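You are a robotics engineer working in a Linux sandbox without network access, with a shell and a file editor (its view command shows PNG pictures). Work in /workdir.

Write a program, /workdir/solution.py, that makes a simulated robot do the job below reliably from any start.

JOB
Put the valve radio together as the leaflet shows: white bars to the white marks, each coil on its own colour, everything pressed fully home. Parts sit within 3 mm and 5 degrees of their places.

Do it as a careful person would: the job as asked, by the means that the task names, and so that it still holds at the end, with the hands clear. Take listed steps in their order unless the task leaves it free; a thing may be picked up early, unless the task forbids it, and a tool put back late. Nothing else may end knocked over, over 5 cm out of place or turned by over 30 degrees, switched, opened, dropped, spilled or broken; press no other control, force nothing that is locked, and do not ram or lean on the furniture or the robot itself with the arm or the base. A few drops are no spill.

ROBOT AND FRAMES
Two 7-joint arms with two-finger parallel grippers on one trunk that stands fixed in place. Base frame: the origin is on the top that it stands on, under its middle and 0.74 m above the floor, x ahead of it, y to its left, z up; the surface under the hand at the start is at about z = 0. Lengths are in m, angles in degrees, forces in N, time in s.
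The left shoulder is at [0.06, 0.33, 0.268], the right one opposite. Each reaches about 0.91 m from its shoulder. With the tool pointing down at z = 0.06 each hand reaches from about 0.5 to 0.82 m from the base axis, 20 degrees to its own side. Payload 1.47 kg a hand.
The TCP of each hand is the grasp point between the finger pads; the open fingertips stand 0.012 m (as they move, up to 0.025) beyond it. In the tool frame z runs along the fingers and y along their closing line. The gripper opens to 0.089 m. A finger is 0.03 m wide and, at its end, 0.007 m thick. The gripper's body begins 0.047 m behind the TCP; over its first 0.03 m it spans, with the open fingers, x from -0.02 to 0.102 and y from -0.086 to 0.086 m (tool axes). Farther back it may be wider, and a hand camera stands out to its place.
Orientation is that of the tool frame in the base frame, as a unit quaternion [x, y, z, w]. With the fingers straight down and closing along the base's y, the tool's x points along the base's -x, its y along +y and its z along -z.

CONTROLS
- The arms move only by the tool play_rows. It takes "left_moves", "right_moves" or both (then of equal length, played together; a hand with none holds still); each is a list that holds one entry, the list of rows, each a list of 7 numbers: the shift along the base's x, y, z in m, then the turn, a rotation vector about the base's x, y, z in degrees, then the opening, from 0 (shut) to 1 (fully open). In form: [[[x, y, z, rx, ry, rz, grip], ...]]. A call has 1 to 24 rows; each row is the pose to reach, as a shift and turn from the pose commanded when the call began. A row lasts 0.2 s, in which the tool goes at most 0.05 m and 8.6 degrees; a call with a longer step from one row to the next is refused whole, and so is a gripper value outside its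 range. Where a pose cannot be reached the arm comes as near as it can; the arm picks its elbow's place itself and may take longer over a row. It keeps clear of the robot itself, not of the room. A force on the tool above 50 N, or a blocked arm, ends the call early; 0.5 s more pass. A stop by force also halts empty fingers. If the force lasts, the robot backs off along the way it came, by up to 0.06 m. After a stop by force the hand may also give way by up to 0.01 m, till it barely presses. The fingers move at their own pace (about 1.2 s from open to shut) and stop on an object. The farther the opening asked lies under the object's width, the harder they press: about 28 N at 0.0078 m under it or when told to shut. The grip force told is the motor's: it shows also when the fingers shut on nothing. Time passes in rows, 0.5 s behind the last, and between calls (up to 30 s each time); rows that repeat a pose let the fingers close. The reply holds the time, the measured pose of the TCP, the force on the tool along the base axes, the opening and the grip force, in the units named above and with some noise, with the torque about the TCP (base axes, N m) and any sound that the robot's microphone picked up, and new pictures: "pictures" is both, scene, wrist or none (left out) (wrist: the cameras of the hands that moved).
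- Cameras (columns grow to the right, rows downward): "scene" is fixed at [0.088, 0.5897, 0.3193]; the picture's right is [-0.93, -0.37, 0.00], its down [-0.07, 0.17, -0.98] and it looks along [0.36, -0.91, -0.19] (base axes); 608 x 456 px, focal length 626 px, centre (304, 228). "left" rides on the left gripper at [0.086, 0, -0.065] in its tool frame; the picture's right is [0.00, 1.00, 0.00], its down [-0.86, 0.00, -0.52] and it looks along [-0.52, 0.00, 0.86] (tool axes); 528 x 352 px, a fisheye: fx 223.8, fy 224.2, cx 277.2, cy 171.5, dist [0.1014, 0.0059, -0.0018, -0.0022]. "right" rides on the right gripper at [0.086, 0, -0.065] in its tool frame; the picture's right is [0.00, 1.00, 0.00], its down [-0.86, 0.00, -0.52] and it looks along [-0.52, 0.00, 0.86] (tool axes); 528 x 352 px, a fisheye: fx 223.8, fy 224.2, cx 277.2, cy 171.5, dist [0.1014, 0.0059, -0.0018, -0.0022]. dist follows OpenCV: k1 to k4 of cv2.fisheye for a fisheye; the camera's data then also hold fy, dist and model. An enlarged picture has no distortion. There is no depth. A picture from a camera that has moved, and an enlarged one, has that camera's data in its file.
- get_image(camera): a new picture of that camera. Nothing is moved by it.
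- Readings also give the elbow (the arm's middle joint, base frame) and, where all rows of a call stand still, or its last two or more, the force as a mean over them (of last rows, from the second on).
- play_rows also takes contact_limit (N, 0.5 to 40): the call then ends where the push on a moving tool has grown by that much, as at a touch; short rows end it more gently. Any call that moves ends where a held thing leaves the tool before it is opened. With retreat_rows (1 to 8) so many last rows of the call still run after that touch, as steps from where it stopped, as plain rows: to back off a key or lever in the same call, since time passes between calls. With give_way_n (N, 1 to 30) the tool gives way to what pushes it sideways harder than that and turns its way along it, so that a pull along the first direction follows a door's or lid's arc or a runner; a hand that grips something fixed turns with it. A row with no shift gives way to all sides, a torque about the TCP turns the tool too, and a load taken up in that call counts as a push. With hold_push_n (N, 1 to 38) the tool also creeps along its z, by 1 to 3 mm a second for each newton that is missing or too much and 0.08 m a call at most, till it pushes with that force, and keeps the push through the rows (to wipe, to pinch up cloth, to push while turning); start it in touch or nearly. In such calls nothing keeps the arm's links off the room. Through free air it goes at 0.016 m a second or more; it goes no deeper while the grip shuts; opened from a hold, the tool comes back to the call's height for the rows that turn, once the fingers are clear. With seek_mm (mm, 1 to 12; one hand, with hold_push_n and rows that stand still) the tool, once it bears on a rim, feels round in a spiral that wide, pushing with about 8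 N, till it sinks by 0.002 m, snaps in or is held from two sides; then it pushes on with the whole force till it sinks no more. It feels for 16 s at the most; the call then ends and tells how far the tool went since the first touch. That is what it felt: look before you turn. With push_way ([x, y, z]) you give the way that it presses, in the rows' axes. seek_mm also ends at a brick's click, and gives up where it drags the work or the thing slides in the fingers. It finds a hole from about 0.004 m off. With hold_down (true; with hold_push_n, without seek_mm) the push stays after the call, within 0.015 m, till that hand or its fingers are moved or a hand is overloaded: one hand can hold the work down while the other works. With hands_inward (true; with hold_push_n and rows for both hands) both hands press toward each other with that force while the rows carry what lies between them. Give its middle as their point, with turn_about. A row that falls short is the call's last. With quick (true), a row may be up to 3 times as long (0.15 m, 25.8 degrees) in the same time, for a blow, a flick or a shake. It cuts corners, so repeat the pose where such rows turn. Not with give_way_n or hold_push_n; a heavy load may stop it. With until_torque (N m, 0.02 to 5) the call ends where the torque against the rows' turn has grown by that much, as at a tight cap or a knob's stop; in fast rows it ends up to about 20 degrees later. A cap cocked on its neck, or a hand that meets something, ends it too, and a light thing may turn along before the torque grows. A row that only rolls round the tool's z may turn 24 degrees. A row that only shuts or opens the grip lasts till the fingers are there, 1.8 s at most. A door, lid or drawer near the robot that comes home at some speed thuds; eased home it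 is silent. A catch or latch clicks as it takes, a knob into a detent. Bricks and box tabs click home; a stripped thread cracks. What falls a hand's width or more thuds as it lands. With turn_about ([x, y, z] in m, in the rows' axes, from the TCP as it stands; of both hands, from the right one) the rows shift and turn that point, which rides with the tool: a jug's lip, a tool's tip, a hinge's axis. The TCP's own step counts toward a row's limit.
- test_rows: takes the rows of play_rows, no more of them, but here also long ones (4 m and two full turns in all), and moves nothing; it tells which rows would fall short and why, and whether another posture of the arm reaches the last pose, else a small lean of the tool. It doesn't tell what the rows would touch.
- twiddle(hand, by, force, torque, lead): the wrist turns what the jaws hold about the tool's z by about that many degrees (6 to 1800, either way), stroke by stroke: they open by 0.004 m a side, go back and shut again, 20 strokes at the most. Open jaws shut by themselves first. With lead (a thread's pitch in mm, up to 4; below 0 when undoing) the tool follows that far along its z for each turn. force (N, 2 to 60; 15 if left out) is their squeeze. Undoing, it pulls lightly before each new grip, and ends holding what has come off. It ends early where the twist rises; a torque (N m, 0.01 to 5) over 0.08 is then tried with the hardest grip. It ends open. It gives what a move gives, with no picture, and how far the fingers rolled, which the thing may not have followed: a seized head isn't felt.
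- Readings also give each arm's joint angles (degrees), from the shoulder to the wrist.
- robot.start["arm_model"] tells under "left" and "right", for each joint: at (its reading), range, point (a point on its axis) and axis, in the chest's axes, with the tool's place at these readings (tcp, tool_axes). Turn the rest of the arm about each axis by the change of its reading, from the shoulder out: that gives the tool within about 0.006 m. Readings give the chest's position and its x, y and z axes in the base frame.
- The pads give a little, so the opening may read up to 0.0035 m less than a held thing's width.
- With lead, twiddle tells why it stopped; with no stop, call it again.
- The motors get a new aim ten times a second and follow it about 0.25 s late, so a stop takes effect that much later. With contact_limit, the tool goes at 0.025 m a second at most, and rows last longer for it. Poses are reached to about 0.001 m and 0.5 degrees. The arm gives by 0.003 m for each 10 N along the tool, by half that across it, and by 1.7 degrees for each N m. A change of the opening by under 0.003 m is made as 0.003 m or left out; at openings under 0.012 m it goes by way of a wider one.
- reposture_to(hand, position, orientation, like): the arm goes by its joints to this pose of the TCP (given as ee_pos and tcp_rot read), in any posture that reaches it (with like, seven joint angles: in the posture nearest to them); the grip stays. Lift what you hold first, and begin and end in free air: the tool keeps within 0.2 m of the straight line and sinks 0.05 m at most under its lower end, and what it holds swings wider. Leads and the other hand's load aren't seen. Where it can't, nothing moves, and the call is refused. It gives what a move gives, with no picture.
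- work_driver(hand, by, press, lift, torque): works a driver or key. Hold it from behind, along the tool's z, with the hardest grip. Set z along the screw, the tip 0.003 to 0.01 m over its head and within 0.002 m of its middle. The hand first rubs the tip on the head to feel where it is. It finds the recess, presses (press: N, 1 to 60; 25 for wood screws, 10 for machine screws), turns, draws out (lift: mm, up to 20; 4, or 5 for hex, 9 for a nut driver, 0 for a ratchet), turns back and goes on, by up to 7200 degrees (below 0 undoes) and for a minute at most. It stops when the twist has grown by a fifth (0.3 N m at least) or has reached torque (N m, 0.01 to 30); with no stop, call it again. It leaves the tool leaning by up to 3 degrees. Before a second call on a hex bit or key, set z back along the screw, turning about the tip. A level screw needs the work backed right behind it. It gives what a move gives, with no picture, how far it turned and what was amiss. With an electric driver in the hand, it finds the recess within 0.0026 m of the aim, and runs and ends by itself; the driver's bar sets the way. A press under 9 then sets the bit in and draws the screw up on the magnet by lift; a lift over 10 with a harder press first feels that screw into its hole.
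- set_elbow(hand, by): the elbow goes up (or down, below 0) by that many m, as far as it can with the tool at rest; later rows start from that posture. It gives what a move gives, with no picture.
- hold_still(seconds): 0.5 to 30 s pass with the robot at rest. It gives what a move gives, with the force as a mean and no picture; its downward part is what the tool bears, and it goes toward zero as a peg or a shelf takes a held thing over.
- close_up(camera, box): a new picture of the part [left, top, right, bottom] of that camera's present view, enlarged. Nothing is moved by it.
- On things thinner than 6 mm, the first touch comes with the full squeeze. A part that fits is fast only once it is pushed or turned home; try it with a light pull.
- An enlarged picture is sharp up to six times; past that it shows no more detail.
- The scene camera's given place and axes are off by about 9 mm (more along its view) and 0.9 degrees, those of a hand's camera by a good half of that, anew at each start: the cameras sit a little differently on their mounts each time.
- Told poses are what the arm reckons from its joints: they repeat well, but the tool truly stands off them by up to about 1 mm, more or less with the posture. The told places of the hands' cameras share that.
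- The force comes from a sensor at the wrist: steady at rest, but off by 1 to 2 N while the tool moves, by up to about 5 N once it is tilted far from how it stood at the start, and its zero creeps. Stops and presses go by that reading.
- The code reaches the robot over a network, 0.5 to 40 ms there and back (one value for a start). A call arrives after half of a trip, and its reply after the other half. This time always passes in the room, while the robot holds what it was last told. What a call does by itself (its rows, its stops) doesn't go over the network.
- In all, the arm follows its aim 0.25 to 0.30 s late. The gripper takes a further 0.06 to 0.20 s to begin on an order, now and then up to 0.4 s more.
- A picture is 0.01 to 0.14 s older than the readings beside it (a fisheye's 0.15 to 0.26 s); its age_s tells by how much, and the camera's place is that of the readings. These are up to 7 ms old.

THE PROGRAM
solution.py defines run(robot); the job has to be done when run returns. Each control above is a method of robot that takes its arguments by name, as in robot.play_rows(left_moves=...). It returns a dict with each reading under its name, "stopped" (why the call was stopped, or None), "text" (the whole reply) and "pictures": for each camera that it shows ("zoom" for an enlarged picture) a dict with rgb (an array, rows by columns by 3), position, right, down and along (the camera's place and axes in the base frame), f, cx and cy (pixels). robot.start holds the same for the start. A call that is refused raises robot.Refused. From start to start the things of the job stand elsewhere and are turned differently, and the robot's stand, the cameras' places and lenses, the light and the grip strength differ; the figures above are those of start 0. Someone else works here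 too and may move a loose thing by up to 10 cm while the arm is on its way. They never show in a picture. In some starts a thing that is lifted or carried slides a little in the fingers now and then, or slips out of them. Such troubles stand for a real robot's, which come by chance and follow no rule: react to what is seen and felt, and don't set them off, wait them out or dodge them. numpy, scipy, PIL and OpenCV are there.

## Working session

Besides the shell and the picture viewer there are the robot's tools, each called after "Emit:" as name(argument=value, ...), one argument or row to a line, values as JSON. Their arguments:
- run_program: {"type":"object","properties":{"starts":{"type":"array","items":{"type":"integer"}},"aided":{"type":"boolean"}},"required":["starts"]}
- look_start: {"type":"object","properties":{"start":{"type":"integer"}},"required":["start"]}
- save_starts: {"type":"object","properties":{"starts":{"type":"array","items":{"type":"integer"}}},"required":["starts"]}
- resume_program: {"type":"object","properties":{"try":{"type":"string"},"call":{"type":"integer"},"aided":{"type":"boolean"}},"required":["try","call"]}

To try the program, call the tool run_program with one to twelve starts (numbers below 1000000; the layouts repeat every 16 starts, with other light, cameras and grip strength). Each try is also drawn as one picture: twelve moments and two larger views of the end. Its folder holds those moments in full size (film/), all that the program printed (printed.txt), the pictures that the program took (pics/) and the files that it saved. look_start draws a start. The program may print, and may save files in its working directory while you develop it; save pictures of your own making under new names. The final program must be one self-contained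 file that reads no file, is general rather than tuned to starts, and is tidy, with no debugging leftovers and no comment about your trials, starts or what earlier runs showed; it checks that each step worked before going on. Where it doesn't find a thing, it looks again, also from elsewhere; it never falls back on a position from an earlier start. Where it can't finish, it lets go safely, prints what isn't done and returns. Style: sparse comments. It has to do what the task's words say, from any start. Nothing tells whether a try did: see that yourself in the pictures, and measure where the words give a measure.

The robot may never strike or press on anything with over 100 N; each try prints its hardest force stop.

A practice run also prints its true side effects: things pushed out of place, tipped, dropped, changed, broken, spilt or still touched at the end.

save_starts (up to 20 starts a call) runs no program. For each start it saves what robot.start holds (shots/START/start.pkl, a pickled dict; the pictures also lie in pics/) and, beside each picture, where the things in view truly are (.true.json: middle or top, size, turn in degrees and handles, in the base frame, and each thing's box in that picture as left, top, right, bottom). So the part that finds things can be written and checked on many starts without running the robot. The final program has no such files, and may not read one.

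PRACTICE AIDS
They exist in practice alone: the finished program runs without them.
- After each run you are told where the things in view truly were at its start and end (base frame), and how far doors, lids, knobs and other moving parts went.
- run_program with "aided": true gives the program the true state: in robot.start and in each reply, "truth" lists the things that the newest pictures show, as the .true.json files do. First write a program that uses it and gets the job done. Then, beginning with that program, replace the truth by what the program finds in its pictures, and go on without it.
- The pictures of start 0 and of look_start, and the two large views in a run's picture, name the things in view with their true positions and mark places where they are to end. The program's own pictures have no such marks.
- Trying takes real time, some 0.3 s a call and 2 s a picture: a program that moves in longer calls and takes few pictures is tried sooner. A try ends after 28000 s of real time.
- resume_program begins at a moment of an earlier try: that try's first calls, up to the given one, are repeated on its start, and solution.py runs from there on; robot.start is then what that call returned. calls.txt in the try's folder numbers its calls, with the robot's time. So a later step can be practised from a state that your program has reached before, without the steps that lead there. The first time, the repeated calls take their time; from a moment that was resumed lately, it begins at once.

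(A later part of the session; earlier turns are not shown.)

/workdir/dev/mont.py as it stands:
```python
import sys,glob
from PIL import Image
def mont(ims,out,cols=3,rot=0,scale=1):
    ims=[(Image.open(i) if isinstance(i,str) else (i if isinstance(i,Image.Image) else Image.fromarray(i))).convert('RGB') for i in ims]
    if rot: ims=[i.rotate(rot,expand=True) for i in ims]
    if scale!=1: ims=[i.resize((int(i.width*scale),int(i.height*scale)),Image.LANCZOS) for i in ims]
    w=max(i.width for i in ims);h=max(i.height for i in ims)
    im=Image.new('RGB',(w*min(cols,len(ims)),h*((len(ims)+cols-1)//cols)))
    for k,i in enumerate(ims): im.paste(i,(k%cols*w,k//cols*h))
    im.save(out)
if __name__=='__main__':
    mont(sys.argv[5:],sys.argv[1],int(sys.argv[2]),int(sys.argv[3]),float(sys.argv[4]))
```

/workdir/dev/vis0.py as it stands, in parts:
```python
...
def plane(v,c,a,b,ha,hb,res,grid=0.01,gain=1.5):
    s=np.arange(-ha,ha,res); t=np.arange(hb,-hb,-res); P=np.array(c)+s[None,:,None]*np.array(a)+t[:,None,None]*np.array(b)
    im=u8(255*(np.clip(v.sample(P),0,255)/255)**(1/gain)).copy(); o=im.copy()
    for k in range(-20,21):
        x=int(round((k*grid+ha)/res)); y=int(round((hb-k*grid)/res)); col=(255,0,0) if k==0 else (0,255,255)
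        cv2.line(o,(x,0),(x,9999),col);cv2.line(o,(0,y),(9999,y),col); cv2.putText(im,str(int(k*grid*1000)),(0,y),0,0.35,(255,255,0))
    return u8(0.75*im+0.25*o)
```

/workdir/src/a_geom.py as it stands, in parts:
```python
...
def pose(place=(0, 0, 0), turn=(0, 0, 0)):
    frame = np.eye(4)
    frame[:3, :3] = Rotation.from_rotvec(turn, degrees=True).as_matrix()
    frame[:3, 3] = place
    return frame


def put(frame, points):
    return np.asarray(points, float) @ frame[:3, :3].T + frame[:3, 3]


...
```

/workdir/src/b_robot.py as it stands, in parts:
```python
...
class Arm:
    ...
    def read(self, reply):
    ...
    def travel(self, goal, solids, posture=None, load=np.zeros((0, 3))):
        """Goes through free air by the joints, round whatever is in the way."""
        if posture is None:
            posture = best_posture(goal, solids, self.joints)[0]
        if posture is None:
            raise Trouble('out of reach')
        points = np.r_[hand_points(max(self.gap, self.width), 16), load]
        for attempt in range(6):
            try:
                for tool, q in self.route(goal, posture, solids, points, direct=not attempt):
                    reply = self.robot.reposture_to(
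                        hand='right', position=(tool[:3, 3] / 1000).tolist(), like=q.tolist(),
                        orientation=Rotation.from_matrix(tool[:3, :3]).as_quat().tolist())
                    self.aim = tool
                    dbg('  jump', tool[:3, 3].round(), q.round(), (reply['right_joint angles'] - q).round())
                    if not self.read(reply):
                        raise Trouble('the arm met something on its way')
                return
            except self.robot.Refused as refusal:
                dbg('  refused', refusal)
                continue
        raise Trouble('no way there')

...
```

Emit:
run_program(
  starts=[16,20,21,22,23,24,25,26,27,29,30,31],
  aided=true,
)

```text
start 16: the program ran to its end; ended at 37 s after 38 calls; force stops 0; side effects: none; picture: runs/013_start16/film.png
truly, at the start (base frame, m): radio chassis middle [0.323, -0.065, 0.028], turned -90.0 degrees; small valve middle [0.346, -0.266, 0.055], turned 88.0 degrees; small valve middle [0.341, -0.392, 0.055], turned 88.0 degrees; small valve middle [0.339, -0.452, 0.055], turned 88.0 degrees; big valve middle [0.344, -0.328, 0.068], turned 88.0 degrees; red coil middle [0.282, -0.326, 0.042], turned 88.0 degrees; green coil middle [0.277, -0.45, 0.042], turned 88.0 degrees; screening can middle [0.416, -0.368, 0.037], turned 90.0 degrees; screening can middle [0.497, -0.447, 0.037], turned 92.0 degrees; brown crystal middle [0.279, -0.39, 0.03], turned 88.0 degrees; yellow voltage plug middle [0.284, -0.264, 0.025], turned 88.0 degrees; small cream knob middle [0.414, -0.236, 0.01], turned 113.0 degrees; big black knob middle [0.411, -0.302, 0.01], turned 92.0 degrees; small cream knob middle [0.462, -0.205, 0.01], turned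 63.0 degrees; leaflet middle [0.605, -0.176, 0.133], turned -86.0 degrees; teal cell middle [0.316, 0.158, 0.038], turned 10.0 degrees
truly, at the end (base frame, m): radio chassis middle [0.323, -0.065, 0.028], turned -90.0 degrees; small valve middle [0.346, -0.266, 0.055], turned 88.0 degrees; small valve middle [0.341, -0.392, 0.055], turned 88.0 degrees; small valve middle [0.339, -0.452, 0.055], turned 88.0 degrees; big valve middle [0.344, -0.328, 0.068], turned 88.0 degrees; red coil middle [0.282, -0.326, 0.042], turned 88.0 degrees; green coil middle [0.277, -0.45, 0.042], turned 88.0 degrees; screening can middle [0.416, -0.368, 0.037], turned 90.0 degrees; screening can middle [0.497, -0.447, 0.037], turned 92.0 degrees; brown crystal middle [0.279, -0.39, 0.03], turned 88.0 degrees; yellow voltage plug middle [0.284, -0.264, 0.025], turned 88.0 degrees; small cream knob middle [0.414, -0.236, 0.01], turned 113.0 degrees; big black knob middle [0.411, -0.302, 0.01], turned 92.0 degrees; small cream knob middle [0.462, -0.205, 0.01], turned 63.0 degrees; valve block middle [0.312, -0.358, 0.01], turned -92.0 degrees; purple balance module middle [0.376, 0.313, 0.018], turned 90.0 degrees

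start 20: the program ran to its end; ended at 38 s after 38 calls; force stops 0; side effects: none; picture: runs/013_start20/film.png
truly, at the start (base frame, m): radio chassis middle [0.323, -0.165, 0.028], turned -90.0 degrees; small valve middle [0.29, -0.417, 0.055], turned 65.0 degrees; small valve middle [0.237, -0.531, 0.055], turned 65.0 degrees; small valve middle [0.211, -0.585, 0.055], turned 65.0 degrees; big valve middle [0.264, -0.473, 0.068], turned 65.0 degrees; red coil middle [0.208, -0.447, 0.042], turned 65.0 degrees; green coil middle [0.155, -0.559, 0.042], turned 65.0 degrees; screening can middle [0.453, -0.473, 0.037], turned 91.0 degrees; screening can middle [0.445, -0.584, 0.037], turned 121.0 degrees; brown crystal middle [0.18, -0.505, 0.03], turned 65.0 degrees; yellow voltage plug middle [0.234, -0.391, 0.025], turned 65.0 degrees; small cream knob middle [0.457, -0.268, 0.01], turned 78.0 degrees; big black knob middle [0.384, -0.45, 0.01], turned 66.0 degrees; small cream knob middle [0.441, -0.344, 0.01], turned 121.0 degrees; teal cell middle [0.316, 0.058, 0.038], turned 10.0 degrees; green contact board middle [0.41, 0.1, 0.021], turned -90.0 degrees
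truly, at the end (base frame, m): radio chassis middle [0.323, -0.165, 0.028], turned -90.0 degrees; small valve middle [0.29, -0.417, 0.055], turned 65.0 degrees; small valve middle [0.237, -0.531, 0.055], turned 65.0 degrees; small valve middle [0.211, -0.585, 0.055], turned 65.0 degrees; big valve middle [0.264, -0.473, 0.068], turned 65.0 degrees; red coil middle [0.208, -0.447, 0.042], turned 65.0 degrees; green coil middle [0.155, -0.559, 0.042], turned 65.0 degrees; screening can middle [0.453, -0.473, 0.037], turned 91.0 degrees; screening can middle [0.445, -0.584, 0.037], turned 121.0 degrees; brown crystal middle [0.18, -0.505, 0.03], turned 65.0 degrees; yellow voltage plug middle [0.234, -0.391, 0.025], turned 65.0 degrees; small cream knob middle [0.457, -0.268, 0.01], turned 78.0 degrees; big black knob middle [0.384, -0.45, 0.01], turned 66.0 degrees; small cream knob middle [0.441, -0.344, 0.01], turned 121.0 degrees; valve block middle [0.223, -0.488, 0.01], turned -115.0 degrees; blue spacer middle [0.373, 0.325, 0.015], turned 90.0 degrees

start 21: the program ran to its end; ended at 39 s after 38 calls; force stops 0; side effects: none; picture: runs/013_start21/film.png
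truly, at the start (base frame, m): radio chassis middle [0.323, -0.065, 0.028], turned -90.0 degrees; small valve middle [0.219, -0.294, 0.055], turned 103.0 degrees; small valve middle [0.248, -0.417, 0.055], turned 103.0 degrees; small valve middle [0.262, -0.475, 0.055], turned 103.0 degrees; big valve middle [0.233, -0.355, 0.068], turned 103.0 degrees; red coil middle [0.173, -0.369, 0.042], turned 103.0 degrees; green coil middle [0.202, -0.49, 0.042], turned 103.0 degrees; screening can middle [0.356, -0.341, 0.037], turned 122.0 degrees; screening can middle [0.389, -0.467, 0.037], turned 75.0 degrees; brown crystal middle [0.188, -0.431, 0.03], turned 103.0 degrees; yellow voltage plug middle [0.159, -0.309, 0.025], turned 103.0 degrees; small cream knob middle [0.332, -0.275, 0.01], turned 118.0 degrees; big black knob middle [0.454, -0.317, 0.01], turned 86.0 degrees; small cream knob middle [0.439, -0.169, 0.01], turned 83.0 degrees; leaflet middle [0.602, -0.125, 0.133], turned -88.0 degrees; teal cell middle [0.316, 0.158, 0.038], turned 10.0 degrees
truly, at the end (base frame, m): radio chassis middle [0.323, -0.065, 0.028], turned -90.0 degrees; small valve middle [0.219, -0.294, 0.055], turned 103.0 degrees; small valve middle [0.248, -0.417, 0.055], turned 103.0 degrees; small valve middle [0.262, -0.475, 0.055], turned 103.0 degrees; big valve middle [0.233, -0.355, 0.068], turned 103.0 degrees; red coil middle [0.173, -0.369, 0.042], turned 103.0 degrees; green coil middle [0.202, -0.49, 0.042], turned 103.0 degrees; screening can middle [0.356, -0.341, 0.037], turned 122.0 degrees; screening can middle [0.389, -0.467, 0.037], turned 75.0 degrees; brown crystal middle [0.188, -0.431, 0.03], turned 103.0 degrees; yellow voltage plug middle [0.159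, -0.309, 0.025], turned 103.0 degrees; small cream knob middle [0.332, -0.275, 0.01], turned 118.0 degrees; big black knob middle [0.454, -0.317, 0.01], turned 86.0 degrees; small cream knob middle [0.439, -0.169, 0.01], turned 83.0 degrees; valve block middle [0.21, -0.392, 0.01], turned -77.0 degrees; purple balance module middle [0.376, 0.313, 0.018], turned 90.0 degrees

start 22: the program ran to its end; ended at 40 s after 38 calls; force stops 0; side effects: none; picture: runs/013_start22/film.png
truly, at the start (base frame, m): radio chassis middle [0.323, -0.065, 0.028], turned -90.0 degrees; small valve middle [0.288, -0.308, 0.055], turned 82.0 degrees; small valve middle [0.269, -0.432, 0.055], turned 82.0 degrees; small valve middle [0.261, -0.492, 0.055], turned 82.0 degrees; big valve middle [0.279, -0.369, 0.068], turned 82.0 degrees; red coil middle [0.217, -0.36, 0.042], turned 82.0 degrees; green coil middle [0.199, -0.483, 0.042], turned 82.0 degrees; screening can middle [0.464, -0.359, 0.037], turned 86.0 degrees; screening can middle [0.368, -0.362, 0.037], turned 99.0 degrees; brown crystal middle [0.208, -0.424, 0.03], turned 82.0 degrees; yellow voltage plug middle [0.226, -0.299, 0.025], turned 82.0 degrees; small cream knob middle [0.368, -0.3, 0.01], turned 84.0 degrees; big black knob middle [0.455, -0.182, 0.01], turned 100.0 degrees; small cream knob middle [0.438, -0.24, 0.01], turned 81.0 degrees; leaflet middle [0.617, -0.197, 0.133], turned -93.0 degrees; valve block middle [0.243, -0.395, 0.01], turned -98.0 degrees
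truly, at the end (base frame, m): radio chassis middle [0.323, -0.065, 0.028], turned -90.0 degrees; small valve middle [0.288, -0.308, 0.055], turned 82.0 degrees; small valve middle [0.269, -0.432, 0.055], turned 82.0 degrees; small valve middle [0.261, -0.492, 0.055], turned 82.0 degrees; big valve middle [0.279, -0.369, 0.068], turned 82.0 degrees; red coil middle [0.217, -0.36, 0.042], turned 82.0 degrees; green coil middle [0.199, -0.483, 0.042], turned 82.0 degrees; screening can middle [0.464, -0.359, 0.037], turned 86.0 degrees; screening can middle [0.368, -0.362, 0.037], turned 99.0 degrees; brown crystal middle [0.208, -0.424, 0.03], turned 82.0 degrees; yellow voltage plug middle [0.226, -0.299, 0.025], turned 82.0 degrees; small cream knob middle [0.368, -0.3, 0.01], turned 84.0 degrees; big black knob middle [0.455, -0.182, 0.01], turned 100.0 degrees; small cream knob middle [0.438, -0.24, 0.01], turned 81.0 degrees; valve block middle [0.243, -0.395, 0.01], turned -98.0 degrees; purple balance module middle [0.376, 0.313, 0.018], turned 90.0 degrees

start 23: the program ran to its end; ended at 38 s after 38 calls; force stops 0; side effects: none; picture: runs/013_start23/film.png
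truly, at the start (base frame, m): radio chassis middle [0.323, -0.065, 0.028], turned -90.0 degrees; small valve middle [0.305, -0.294, 0.055], turned 71.0 degrees; small valve middle [0.264, -0.413, 0.055], turned 71.0 degrees; small valve middle [0.245, -0.47, 0.055], turned 71.0 degrees; big valve middle [0.285, -0.352, 0.068], turned 71.0 degrees; red coil middle [0.226, -0.332, 0.042], turned 71.0 degrees; green coil middle [0.186, -0.45, 0.042], turned 71.0 degrees; screening can middle [0.441, -0.384, 0.037], turned 69.0 degrees; screening can middle [0.425, -0.483, 0.037], turned 81.0 degrees; brown crystal middle [0.205, -0.393, 0.03], turned 71.0 degrees; yellow voltage plug middle [0.246, -0.274, 0.025], turned 71.0 degrees; small cream knob middle [0.451, -0.11, 0.01], turned 110.0 degrees; big black knob middle [0.407, -0.309, 0.01], turned 121.0 degrees; small cream knob middle [0.464, -0.294, 0.01], turned 85.0 degrees; valve block middle [0.245, -0.372, 0.01], turned -109.0 degrees; teal cell middle [0.316, 0.158, 0.038], turned 10.0 degrees
truly, at the end (base frame, m): radio chassis middle [0.323, -0.065, 0.028], turned -90.0 degrees; small valve middle [0.305, -0.294, 0.055], turned 71.0 degrees; small valve middle [0.264, -0.413, 0.055], turned 71.0 degrees; small valve middle [0.245, -0.47, 0.055], turned 71.0 degrees; big valve middle [0.285, -0.352, 0.068], turned 71.0 degrees; red coil middle [0.226, -0.332, 0.042], turned 71.0 degrees; green coil middle [0.186, -0.45, 0.042], turned 71.0 degrees; screening can middle [0.441, -0.384, 0.037], turned 69.0 degrees; screening can middle [0.425, -0.483, 0.037], turned 81.0 degrees; brown crystal middle [0.205, -0.393, 0.03], turned 71.0 degrees; yellow voltage plug middle [0.246, -0.274, 0.025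], turned 71.0 degrees; small cream knob middle [0.451, -0.11, 0.01], turned 110.0 degrees; big black knob middle [0.407, -0.309, 0.01], turned 121.0 degrees; small cream knob middle [0.464, -0.294, 0.01], turned 85.0 degrees; valve block middle [0.245, -0.372, 0.01], turned -109.0 degrees; purple balance module middle [0.376, 0.313, 0.018], turned 90.0 degrees

start 24: the program ran to its end; ended at 38 s after 38 calls; force stops 0; side effects: none; picture: runs/013_start24/film.png
truly, at the start (base frame, m): radio chassis middle [0.323, -0.065, 0.028], turned -90.0 degrees; small valve middle [0.343, -0.285, 0.055], turned 91.0 degrees; small valve middle [0.346, -0.411, 0.055], turned 91.0 degrees; small valve middle [0.347, -0.471, 0.055], turned 91.0 degrees; big valve middle [0.344, -0.347, 0.068], turned 91.0 degrees; red coil middle [0.282, -0.348, 0.042], turned 91.0 degrees; green coil middle [0.285, -0.472, 0.042], turned 91.0 degrees; screening can middle [0.434, -0.363, 0.037], turned 80.0 degrees; screening can middle [0.482, -0.445, 0.037], turned 115.0 degrees; brown crystal middle [0.284, -0.412, 0.03], turned 91.0 degrees; yellow voltage plug middle [0.281, -0.286, 0.025], turned 91.0 degrees; small cream knob middle [0.457, -0.132, 0.01], turned 61.0 degrees; big black knob middle [0.43, -0.288, 0.01], turned 90.0 degrees; small cream knob middle [0.409, -0.233, 0.01], turned 75.0 degrees; leaflet middle [0.609, -0.14, 0.133], turned -94.0 degrees; valve block middle [0.314, -0.378, 0.01], turned -89.0 degrees
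truly, at the end (base frame, m): radio chassis middle [0.323, -0.065, 0.028], turned -90.0 degrees; small valve middle [0.343, -0.285, 0.055], turned 91.0 degrees; small valve middle [0.346, -0.411, 0.055], turned 91.0 degrees; small valve middle [0.347, -0.471, 0.055], turned 91.0 degrees; big valve middle [0.344, -0.347, 0.068], turned 91.0 degrees; red coil middle [0.282, -0.348, 0.042], turned 91.0 degrees; green coil middle [0.285, -0.472, 0.042], turned 91.0 degrees; screening can middle [0.434, -0.363, 0.037], turned 80.0 degrees; screening can middle [0.482, -0.445, 0.037], turned 115.0 degrees; brown crystal middle [0.284, -0.412, 0.03], turned 91.0 degrees; yellow voltage plug middle [0.281, -0.286, 0.025], turned 91.0 degrees; small cream knob middle [0.457, -0.132, 0.01], turned 61.0 degrees; big black knob middle [0.43, -0.288, 0.01], turned 90.0 degrees; small cream knob middle [0.409, -0.233, 0.01], turned 75.0 degrees; valve block middle [0.314, -0.378, 0.01], turned -89.0 degrees; purple balance module middle [0.376, 0.313, 0.018], turned 90.0 degrees

start 25: the program ran to its end; ended at 37 s after 38 calls; force stops 0; side effects: none; picture: runs/013_start25/film.png
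truly, at the start (base frame, m): radio chassis middle [0.323, -0.065, 0.028], turned -90.0 degrees; small valve middle [0.327, -0.306, 0.055], turned 90.0 degrees; small valve middle [0.326, -0.432, 0.055], turned 90.0 degrees; small valve middle [0.326, -0.492, 0.055], turned 90.0 degrees; big valve middle [0.326, -0.368, 0.068], turned 90.0 degrees; red coil middle [0.264, -0.368, 0.042], turned 90.0 degrees; green coil middle [0.264, -0.492, 0.042], turned 90.0 degrees; screening can middle [0.454, -0.377, 0.037], turned 64.0 degrees; screening can middle [0.406, -0.481, 0.037], turned 94.0 degrees; brown crystal middle [0.264, -0.432, 0.03], turned 90.0 degrees; yellow voltage plug middle [0.265, -0.306, 0.025], turned 90.0 degrees; small cream knob middle [0.474, -0.168, 0.01], turned 104.0 degrees; big black knob middle [0.44, -0.307, 0.01], turned 104.0 degrees; small cream knob middle [0.417, -0.249, 0.01], turned 96.0 degrees; leaflet middle [0.612, -0.255, 0.133], turned -87.0 degrees; valve block middle [0.295, -0.399, 0.01], turned -90.0 degrees
truly, at the end (base frame, m): radio chassis middle [0.323, -0.065, 0.028], turned -90.0 degrees; small valve middle [0.327, -0.306, 0.055], turned 90.0 degrees; small valve middle [0.326, -0.432, 0.055], turned 90.0 degrees; small valve middle [0.326, -0.492, 0.055], turned 90.0 degrees; big valve middle [0.326, -0.368, 0.068], turned 90.0 degrees; red coil middle [0.264, -0.368, 0.042], turned 90.0 degrees; green coil middle [0.264, -0.492, 0.042], turned 90.0 degrees; screening can middle [0.454, -0.377, 0.037], turned 64.0 degrees; screening can middle [0.406, -0.481, 0.037], turned 94.0 degrees; brown crystal middle [0.264, -0.432, 0.03], turned 90.0 degrees; yellow voltage plug middle [0.265, -0.306, 0.025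], turned 90.0 degrees; small cream knob middle [0.474, -0.168, 0.01], turned 104.0 degrees; big black knob middle [0.44, -0.307, 0.01], turned 104.0 degrees; small cream knob middle [0.417, -0.249, 0.01], turned 96.0 degrees; valve block middle [0.295, -0.399, 0.01], turned -90.0 degrees; purple balance module middle [0.376, 0.313, 0.018], turned 90.0 degrees

start 26: the program ran to its end; ended at 38 s after 38 calls; force stops 0; side effects: none; picture: runs/013_start26/film.png
truly, at the start (base frame, m): radio chassis middle [0.323, -0.065, 0.028], turned -90.0 degrees; small valve middle [0.343, -0.281, 0.055], turned 85.0 degrees; small valve middle [0.332, -0.407, 0.055], turned 85.0 degrees; small valve middle [0.326, -0.466, 0.055], turned 85.0 degrees; big valve middle [0.337, -0.343, 0.068], turned 85.0 degrees; red coil middle [0.276, -0.337, 0.042], turned 85.0 degrees; green coil middle [0.264, -0.461, 0.042], turned 85.0 degrees; screening can middle [0.42, -0.38, 0.037], turned 64.0 degrees; screening can middle [0.503, -0.474, 0.037], turned 93.0 degrees; brown crystal middle [0.27, -0.401, 0.03], turned 85.0 degrees; yellow voltage plug middle [0.281, -0.276, 0.025], turned 85.0 degrees; small cream knob middle [0.449, -0.183, 0.01], turned 84.0 degrees; big black knob middle [0.438, -0.299, 0.01], turned 89.0 degrees; small cream knob middle [0.424, -0.249, 0.01], turned 101.0 degrees; valve block middle [0.304, -0.371, 0.01], turned -95.0 degrees; leaflet middle [0.597, -0.179, 0.133], turned -92.0 degrees
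truly, at the end (base frame, m): radio chassis middle [0.323, -0.065, 0.028], turned -90.0 degrees; small valve middle [0.343, -0.281, 0.055], turned 85.0 degrees; small valve middle [0.332, -0.407, 0.055], turned 85.0 degrees; small valve middle [0.326, -0.466, 0.055], turned 85.0 degrees; big valve middle [0.337, -0.343, 0.068], turned 85.0 degrees; red coil middle [0.276, -0.337, 0.042], turned 85.0 degrees; green coil middle [0.264, -0.461, 0.042], turned 85.0 degrees; screening can middle [0.42, -0.38, 0.037], turned 64.0 degrees; screening can middle [0.503, -0.474, 0.037], turned 93.0 degrees; brown crystal middle [0.27, -0.401, 0.03], turned 85.0 degrees; yellow voltage plug middle [0.281, -0.276, 0.025], turned 85.0 degrees; small cream knob middle [0.449, -0.183, 0.01], turned 84.0 degrees; big black knob middle [0.438, -0.299, 0.01], turned 89.0 degrees; small cream knob middle [0.424, -0.249, 0.01], turned 101.0 degrees; valve block middle [0.304, -0.371, 0.01], turned -95.0 degrees; purple balance module middle [0.376, 0.313, 0.018], turned 90.0 degrees

start 27: the program ran to its end; ended at 40 s after 39 calls; force stops 0; side effects: none; picture: runs/013_start27/film.png
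truly, at the start (base frame, m): radio chassis middle [0.273, -0.215, 0.028], turned -90.0 degrees; small valve middle [0.122, -0.43, 0.055], turned 113.0 degrees; small valve middle [0.172, -0.546, 0.055], turned 113.0 degrees; small valve middle [0.195, -0.601, 0.055], turned 113.0 degrees; big valve middle [0.146, -0.487, 0.068], turned 113.0 degrees; red coil middle [0.089, -0.512, 0.042], turned 113.0 degrees; green coil middle [0.138, -0.625, 0.042], turned 113.0 degrees; screening can middle [0.389, -0.522, 0.037], turned 77.0 degrees; screening can middle [0.37, -0.629, 0.037], turned 71.0 degrees; brown crystal middle [0.115, -0.57, 0.03], turned 113.0 degrees; yellow voltage plug middle [0.065, -0.455, 0.025], turned 113.0 degrees; small cream knob middle [0.341, -0.389, 0.01], turned 74.0 degrees; big black knob middle [0.294, -0.506, 0.01], turned 95.0 degrees; small cream knob middle [0.292, -0.401, 0.01], turned 109.0 degrees; teal cell middle [0.266, 0.008, 0.038], turned 10.0 degrees; green contact board middle [0.36, 0.05, 0.021], turned -90.0 degrees
truly, at the end (base frame, m): radio chassis middle [0.273, -0.215, 0.028], turned -90.0 degrees; small valve middle [0.122, -0.43, 0.055], turned 113.0 degrees; small valve middle [0.172, -0.546, 0.055], turned 113.0 degrees; small valve middle [0.195, -0.601, 0.055], turned 113.0 degrees; big valve middle [0.146, -0.487, 0.068], turned 113.0 degrees; red coil middle [0.089, -0.512, 0.042], turned 113.0 degrees; green coil middle [0.138, -0.625, 0.042], turned 113.0 degrees; screening can middle [0.389, -0.522, 0.037], turned 77.0 degrees; screening can middle [0.37, -0.629, 0.037], turned 71.0 degrees; brown crystal middle [0.115, -0.57, 0.03], turned 113.0 degrees; yellow voltage plug middle [0.065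, -0.455, 0.025], turned 113.0 degrees; small cream knob middle [0.341, -0.389, 0.01], turned 74.0 degrees; big black knob middle [0.294, -0.506, 0.01], turned 95.0 degrees; small cream knob middle [0.292, -0.401, 0.01], turned 109.0 degrees; valve block middle [0.13, -0.528, 0.01], turned -67.0 degrees; blue spacer middle [0.323, 0.275, 0.015], turned 90.0 degrees

start 29: the program ran to its end; ended at 38 s after 38 calls; force stops 0; side effects: none; picture: runs/013_start29/film.png
truly, at the start (base frame, m): radio chassis middle [0.323, -0.065, 0.028], turned -90.0 degrees; small valve middle [0.259, -0.246, 0.055], turned 95.0 degrees; small valve middle [0.269, -0.372, 0.055], turned 95.0 degrees; small valve middle [0.274, -0.431, 0.055], turned 95.0 degrees; big valve middle [0.264, -0.308, 0.068], turned 95.0 degrees; red coil middle [0.202, -0.313, 0.042], turned 95.0 degrees; green coil middle [0.213, -0.437, 0.042], turned 95.0 degrees; screening can middle [0.531, -0.366, 0.037], turned 101.0 degrees; screening can middle [0.343, -0.486, 0.037], turned 88.0 degrees; brown crystal middle [0.207, -0.377, 0.03], turned 95.0 degrees; yellow voltage plug middle [0.197, -0.251, 0.025], turned 95.0 degrees; small cream knob middle [0.477, -0.125, 0.01], turned 70.0 degrees; big black knob middle [0.391, -0.338, 0.01], turned 86.0 degrees; small cream knob middle [0.475, -0.265, 0.01], turned 82.0 degrees; leaflet middle [0.629, -0.097, 0.133], turned -92.0 degrees; teal cell middle [0.316, 0.158, 0.038], turned 10.0 degrees
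truly, at the end (base frame, m): radio chassis middle [0.323, -0.065, 0.028], turned -90.0 degrees; small valve middle [0.259, -0.246, 0.055], turned 95.0 degrees; small valve middle [0.269, -0.372, 0.055], turned 95.0 degrees; small valve middle [0.274, -0.431, 0.055], turned 95.0 degrees; big valve middle [0.264, -0.308, 0.068], turned 95.0 degrees; red coil middle [0.202, -0.313, 0.042], turned 95.0 degrees; green coil middle [0.213, -0.437, 0.042], turned 95.0 degrees; screening can middle [0.531, -0.366, 0.037], turned 101.0 degrees; screening can middle [0.343, -0.486, 0.037], turned 88.0 degrees; brown crystal middle [0.207, -0.377, 0.03], turned 95.0 degrees; yellow voltage plug middle [0.197, -0.251, 0.025], turned 95.0 degrees; small cream knob middle [0.477, -0.125, 0.01], turned 70.0 degrees; big black knob middle [0.391, -0.338, 0.01], turned 86.0 degrees; small cream knob middle [0.475, -0.265, 0.01], turned 82.0 degrees; valve block middle [0.236, -0.341, 0.01], turned -85.0 degrees; purple balance module middle [0.376, 0.313, 0.018], turned 90.0 degrees

start 30: the program ran to its end; ended at 42 s after 39 calls; force stops 0; side effects: none; picture: runs/013_start30/film.png
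truly, at the start (base frame, m): radio chassis middle [0.273, -0.215, 0.028], turned -90.0 degrees; small valve middle [0.107, -0.439, 0.055], turned 121.0 degrees; small valve middle [0.172, -0.547, 0.055], turned 121.0 degrees; small valve middle [0.203, -0.599, 0.055], turned 121.0 degrees; big valve middle [0.139, -0.492, 0.068], turned 121.0 degrees; red coil middle [0.086, -0.524, 0.042], turned 121.0 degrees; green coil middle [0.15, -0.63, 0.042], turned 121.0 degrees; screening can middle [0.305, -0.451, 0.037], turned 67.0 degrees; screening can middle [0.325, -0.598, 0.037], turned 68.0 degrees; brown crystal middle [0.119, -0.579, 0.03], turned 121.0 degrees; yellow voltage plug middle [0.054, -0.471, 0.025], turned 121.0 degrees; small cream knob middle [0.401, -0.348, 0.01], turned 101.0 degrees; big black knob middle [0.374, -0.471, 0.01], turned 82.0 degrees; small cream knob middle [0.38, -0.41, 0.01], turned 117.0 degrees; valve block middle [0.128, -0.535, 0.01], turned -59.0 degrees; green contact board middle [0.36, 0.05, 0.021], turned -90.0 degrees
truly, at the end (base frame, m): radio chassis middle [0.273, -0.215, 0.028], turned -90.0 degrees; small valve middle [0.107, -0.439, 0.055], turned 121.0 degrees; small valve middle [0.172, -0.547, 0.055], turned 121.0 degrees; small valve middle [0.203, -0.599, 0.055], turned 121.0 degrees; big valve middle [0.139, -0.492, 0.068], turned 121.0 degrees; red coil middle [0.086, -0.524, 0.042], turned 121.0 degrees; green coil middle [0.15, -0.63, 0.042], turned 121.0 degrees; screening can middle [0.305, -0.451, 0.037], turned 67.0 degrees; screening can middle [0.325, -0.598, 0.037], turned 68.0 degrees; brown crystal middle [0.119, -0.579, 0.03], turned 121.0 degrees; yellow voltage plug middle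 [0.054, -0.471, 0.025], turned 121.0 degrees; small cream knob middle [0.401, -0.348, 0.01], turned 101.0 degrees; big black knob middle [0.374, -0.471, 0.01], turned 82.0 degrees; small cream knob middle [0.38, -0.41, 0.01], turned 117.0 degrees; valve block middle [0.128, -0.535, 0.01], turned -59.0 degrees; blue spacer middle [0.323, 0.275, 0.015], turned 90.0 degrees

start 31: the program ran to its end; ended at 39 s after 38 calls; force stops 0; side effects: none; picture: runs/013_start31/film.png
truly, at the start (base frame, m): radio chassis middle [0.323, -0.065, 0.028], turned -90.0 degrees; small valve middle [0.265, -0.252, 0.055], turned 96.0 degrees; small valve middle [0.278, -0.377, 0.055], turned 96.0 degrees; small valve middle [0.285, -0.437, 0.055], turned 96.0 degrees; big valve middle [0.272, -0.313, 0.068], turned 96.0 degrees; red coil middle [0.21, -0.32, 0.042], turned 96.0 degrees; green coil middle [0.223, -0.443, 0.042], turned 96.0 degrees; screening can middle [0.416, -0.38, 0.037], turned 107.0 degrees; screening can middle [0.38, -0.492, 0.037], turned 70.0 degrees; brown crystal middle [0.217, -0.383, 0.03], turned 96.0 degrees; yellow voltage plug middle [0.203, -0.258, 0.025], turned 96.0 degrees; small cream knob middle [0.458, -0.186, 0.01], turned 120.0 degrees; big black knob middle [0.35, -0.283, 0.01], turned 102.0 degrees; small cream knob middle [0.446, -0.26, 0.01], turned 79.0 degrees; leaflet middle [0.608, -0.256, 0.133], turned -96.0 degrees; valve block middle [0.244, -0.347, 0.01], turned -84.0 degrees
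truly, at the end (base frame, m): radio chassis middle [0.323, -0.065, 0.028], turned -90.0 degrees; small valve middle [0.265, -0.252, 0.055], turned 96.0 degrees; small valve middle [0.278, -0.377, 0.055], turned 96.0 degrees; small valve middle [0.285, -0.437, 0.055], turned 96.0 degrees; big valve middle [0.272, -0.313, 0.068], turned 96.0 degrees; red coil middle [0.21, -0.32, 0.042], turned 96.0 degrees; green coil middle [0.223, -0.443, 0.042], turned 96.0 degrees; screening can middle [0.416, -0.38, 0.037], turned 107.0 degrees; screening can middle [0.38, -0.492, 0.037], turned 70.0 degrees; brown crystal middle [0.217, -0.383, 0.03], turned 96.0 degrees; yellow voltage plug middle [0.203, -0.258, 0.025], turned 96.0 degrees; small cream knob middle [0.458, -0.186, 0.01], turned 120.0 degrees; big black knob middle [0.35, -0.283, 0.01], turned 102.0 degrees; small cream knob middle [0.446, -0.26, 0.01], turned 79.0 degrees; valve block middle [0.244, -0.347, 0.01], turned -84.0 degrees; purple balance module middle [0.376, 0.313, 0.018], turned 90.0 degrees
```

```bash
cd /workdir; grep -h -v -e jump -e None runs/013*/log.txt; cat > src/c_view.py <<'E'
# ---------------------------------------------------------------- pictures

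class View:
    """A picture and its camera; mount corrects the camera's told pose."""

    def __init__(self, picture, mount):
        self.picture = picture
        self.rgb = picture['rgb'].astype(np.float32)
        axes = Rotation.from_matrix(np.c_[picture['right'], picture['down'], picture['along']])
        self.told = pose(np.multiply(picture['position'], 1000), axes.as_rotvec(degrees=True))
        self.frame = self.told @ mount

    def project(self, points, frame=None):
        lens = self.picture
        x, y, z = np.moveaxis(put(inv(self.frame if frame is None else frame), points), -1, 0)
        scale = 1 / np.maximum(z, 1)
        if lens.get('model') == 'fisheye':
            radius = np.hypot(x, y) + 1e-9
            angle = np.arctan2(radius, z)
            scale = angle * np.polyval([*lens['dist'][::-1], 1], np.minimum(angle, 1.3) ** 2) / radius
        return np.stack([lens['cx'] - 0.5 + lens['f'] * x * scale,
                         lens['cy'] - 0.5 + lens.get('fy', lens['f']) * y * scale], -1)

    def shows(self, pixels):
        return ((pixels > 2) & (pixels < np.array(self.rgb.shape[1::-1]) - 3)).all(-1)

    def sample(self, points):
        return lookup(self.rgb, self.project(points))


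def lookup(image, pixels):
    return cv2.remap(image, pixels.astype(np.float32), None, cv2.INTER_CUBIC,
                     borderMode=cv2.BORDER_REPLICATE)


def grid(frame, half_x, half_y, pitch):
    """Points of the frame's xy plane; rows run along x, columns along y."""
    x, y = (np.arange(-round(half / pitch), round(half / pitch) + 1) * pitch for half in (half_x, half_y))
    return put(frame, np.stack(np.broadcast_arrays(x[:, None], y, 0), -1))


E
cat > dev/h.py <<'E'
import sys,glob,pickle,os
sys.path.insert(0,'/workdir/dev')
from mont import mont
for _f in sorted(glob.glob('/workdir/src/[a-w]_*.py')): exec(compile(open(_f).read(),_f,'exec'))
np.set_printoptions(precision=2, suppress=True, linewidth=200)
def dbg(*a): print(*a)
def keep(*a,**k): pass
def u8(a): return np.clip(a,0,255).astype(np.uint8)
def load(d):
    K=pickle.load(open(d+'/S.pkl','rb')); pics={k['call']:k for k in K if k['tag']=='pic'}; out=[]
    for k in K:
        if k['tag']!='pic':
            c=max([c for c in pics if c<=k['call']],default=None)
            out.append({**(pics[c] if c else {}),**k})
    return out
def things(k):
    T=k.get('truth') or []; return T['things'] if isinstance(T,dict) else T
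SURV=sorted(glob.glob('/workdir/runs/01[23]_*'))
E
python - <<'E'
exec(open('dev/h.py').read())
ims=[]
for d in SURV:
    K=load(d); v=View(K[0]['pic'],np.eye(4)); P=grid(pose((350,-330,0)),350,450,2); ims.append(u8(v.sample(P)*v.shows(v.project(P))[...,None])[::-1,::-1])
mont(ims,'v/a.png',4)
E
```

```text
calls 38 real 28 cpu 1
calls 38 real 31 cpu 1
calls 38 real 31 cpu 1
calls 38 real 33 cpu 1
calls 38 real 30 cpu 1
calls 38 real 29 cpu 1
calls 38 real 29 cpu 1
calls 38 real 32 cpu 1
calls 39 real 32 cpu 2
calls 38 real 31 cpu 1
calls 39 real 33 cpu 2
calls 38 real 30 cpu 1
```

View /workdir/v/a.png

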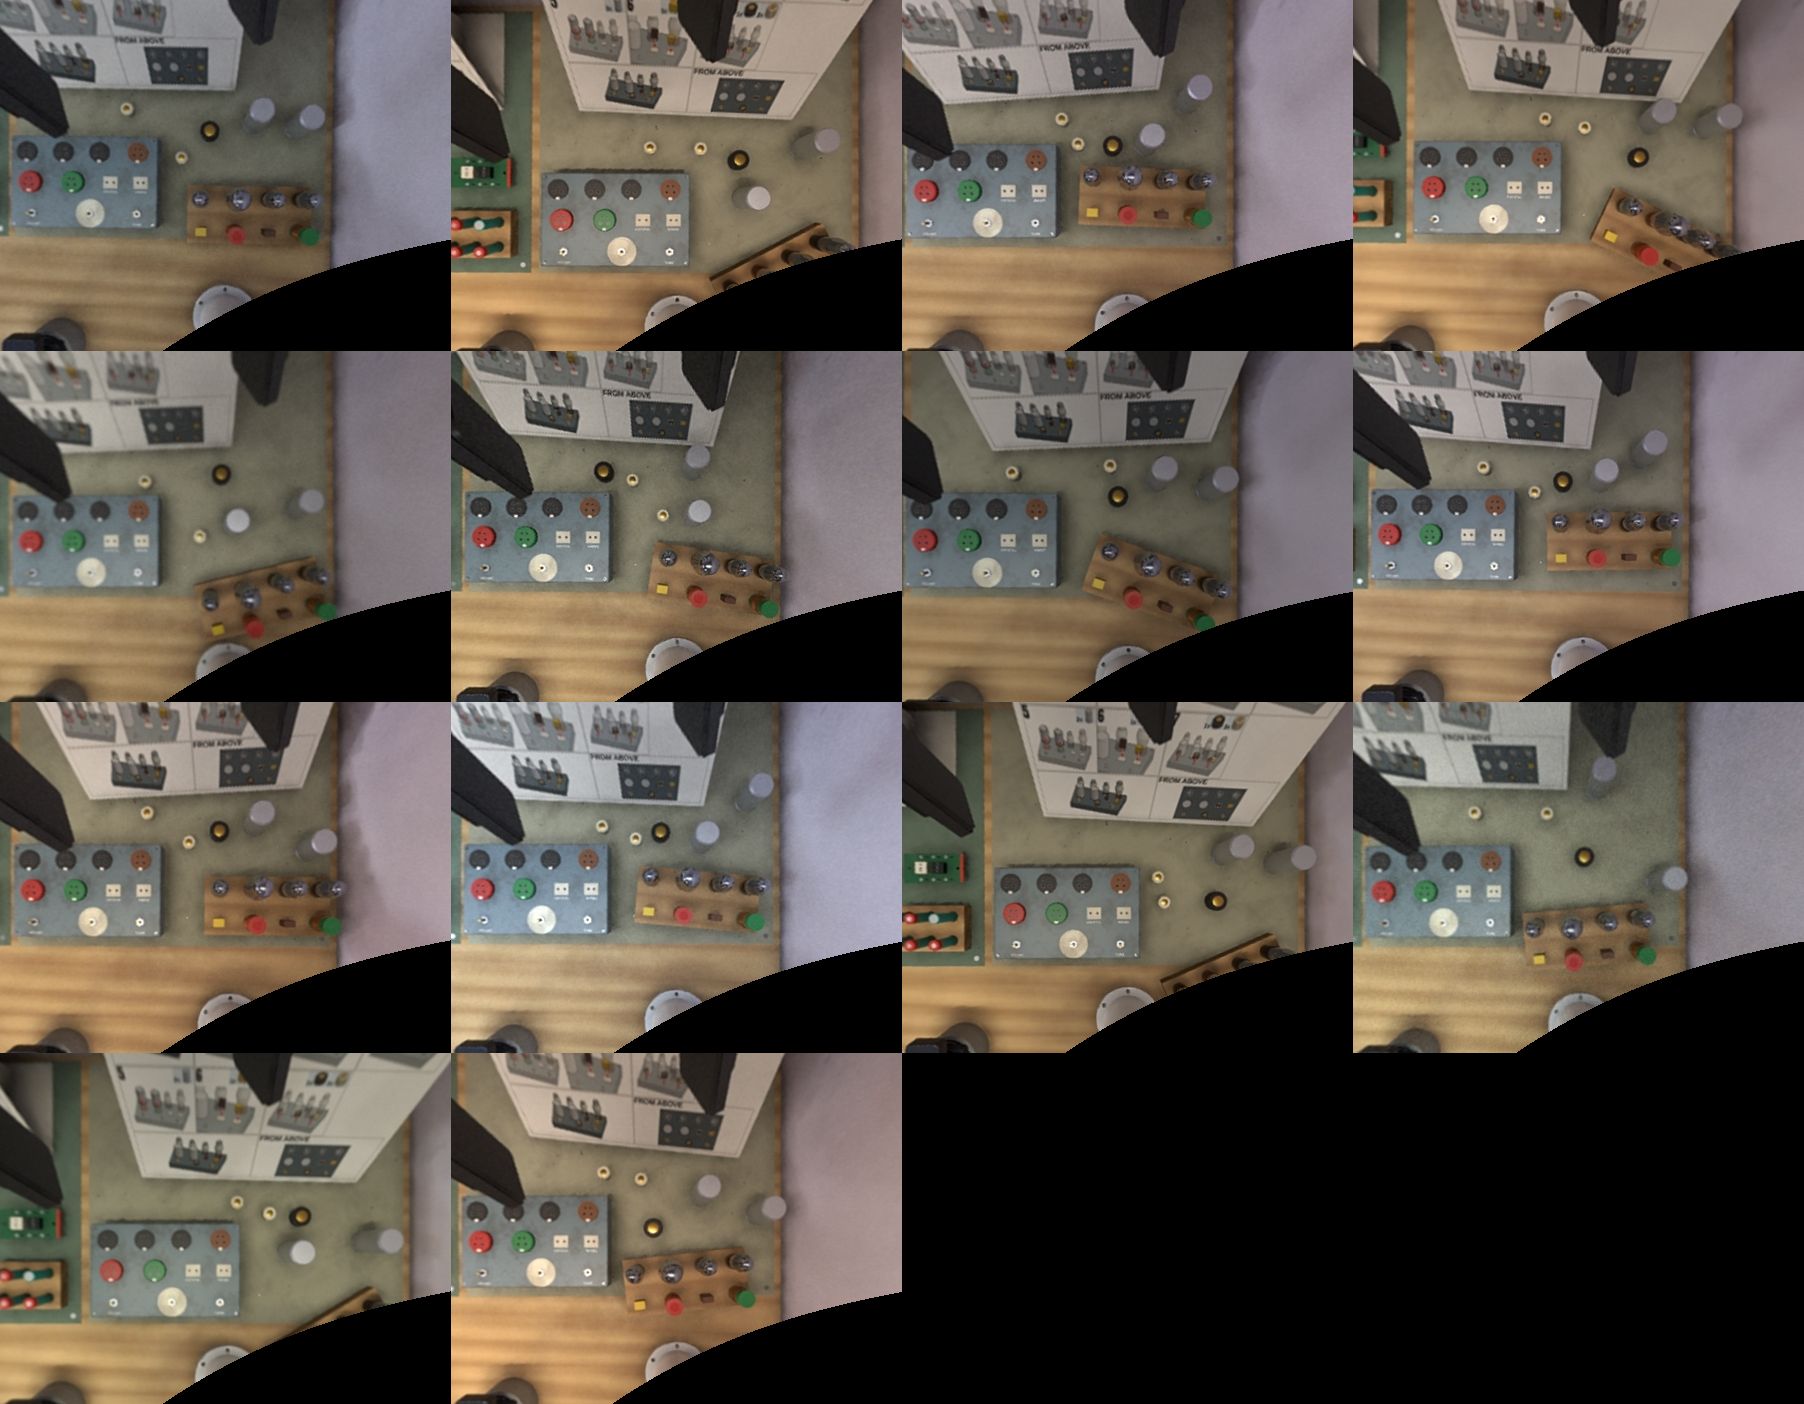

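```bash
cd /workdir; python - <<'E'
import sys; sys.path.insert(0,'dev')
from vis0 import *
S=pickle.load(open('runs/006_start0/S.pkl','rb')); XL=pickle.load(open('dev/XL.pkl','rb'))
D={z['tag']:z for z in S}; ims=[]
for t,o,dz,h in (('v1','v1 own',-0.06,0.055),('v1 side','v1 own',-0.06,0.055),('big','big own',-0.08,0.065),('red side','red own',-0.07,0.045)):
    p=D[o]['cmd'][0]; print(t,p)
    v=View(D[t],XL); c=p+[0,0,dz+0.05]
    ims.append(plane(v,c,[1,0,0],[0,0,1],0.025,0.068,0.00012,0.005))
mont(ims,'v/a.png',4)
E
```

```text
v1 [ 0.36 -0.13  0.2 ]
v1 side [ 0.36 -0.13  0.2 ]
big [ 0.36 -0.13  0.2 ]
red side [ 0.36 -0.13  0.2 ]
```

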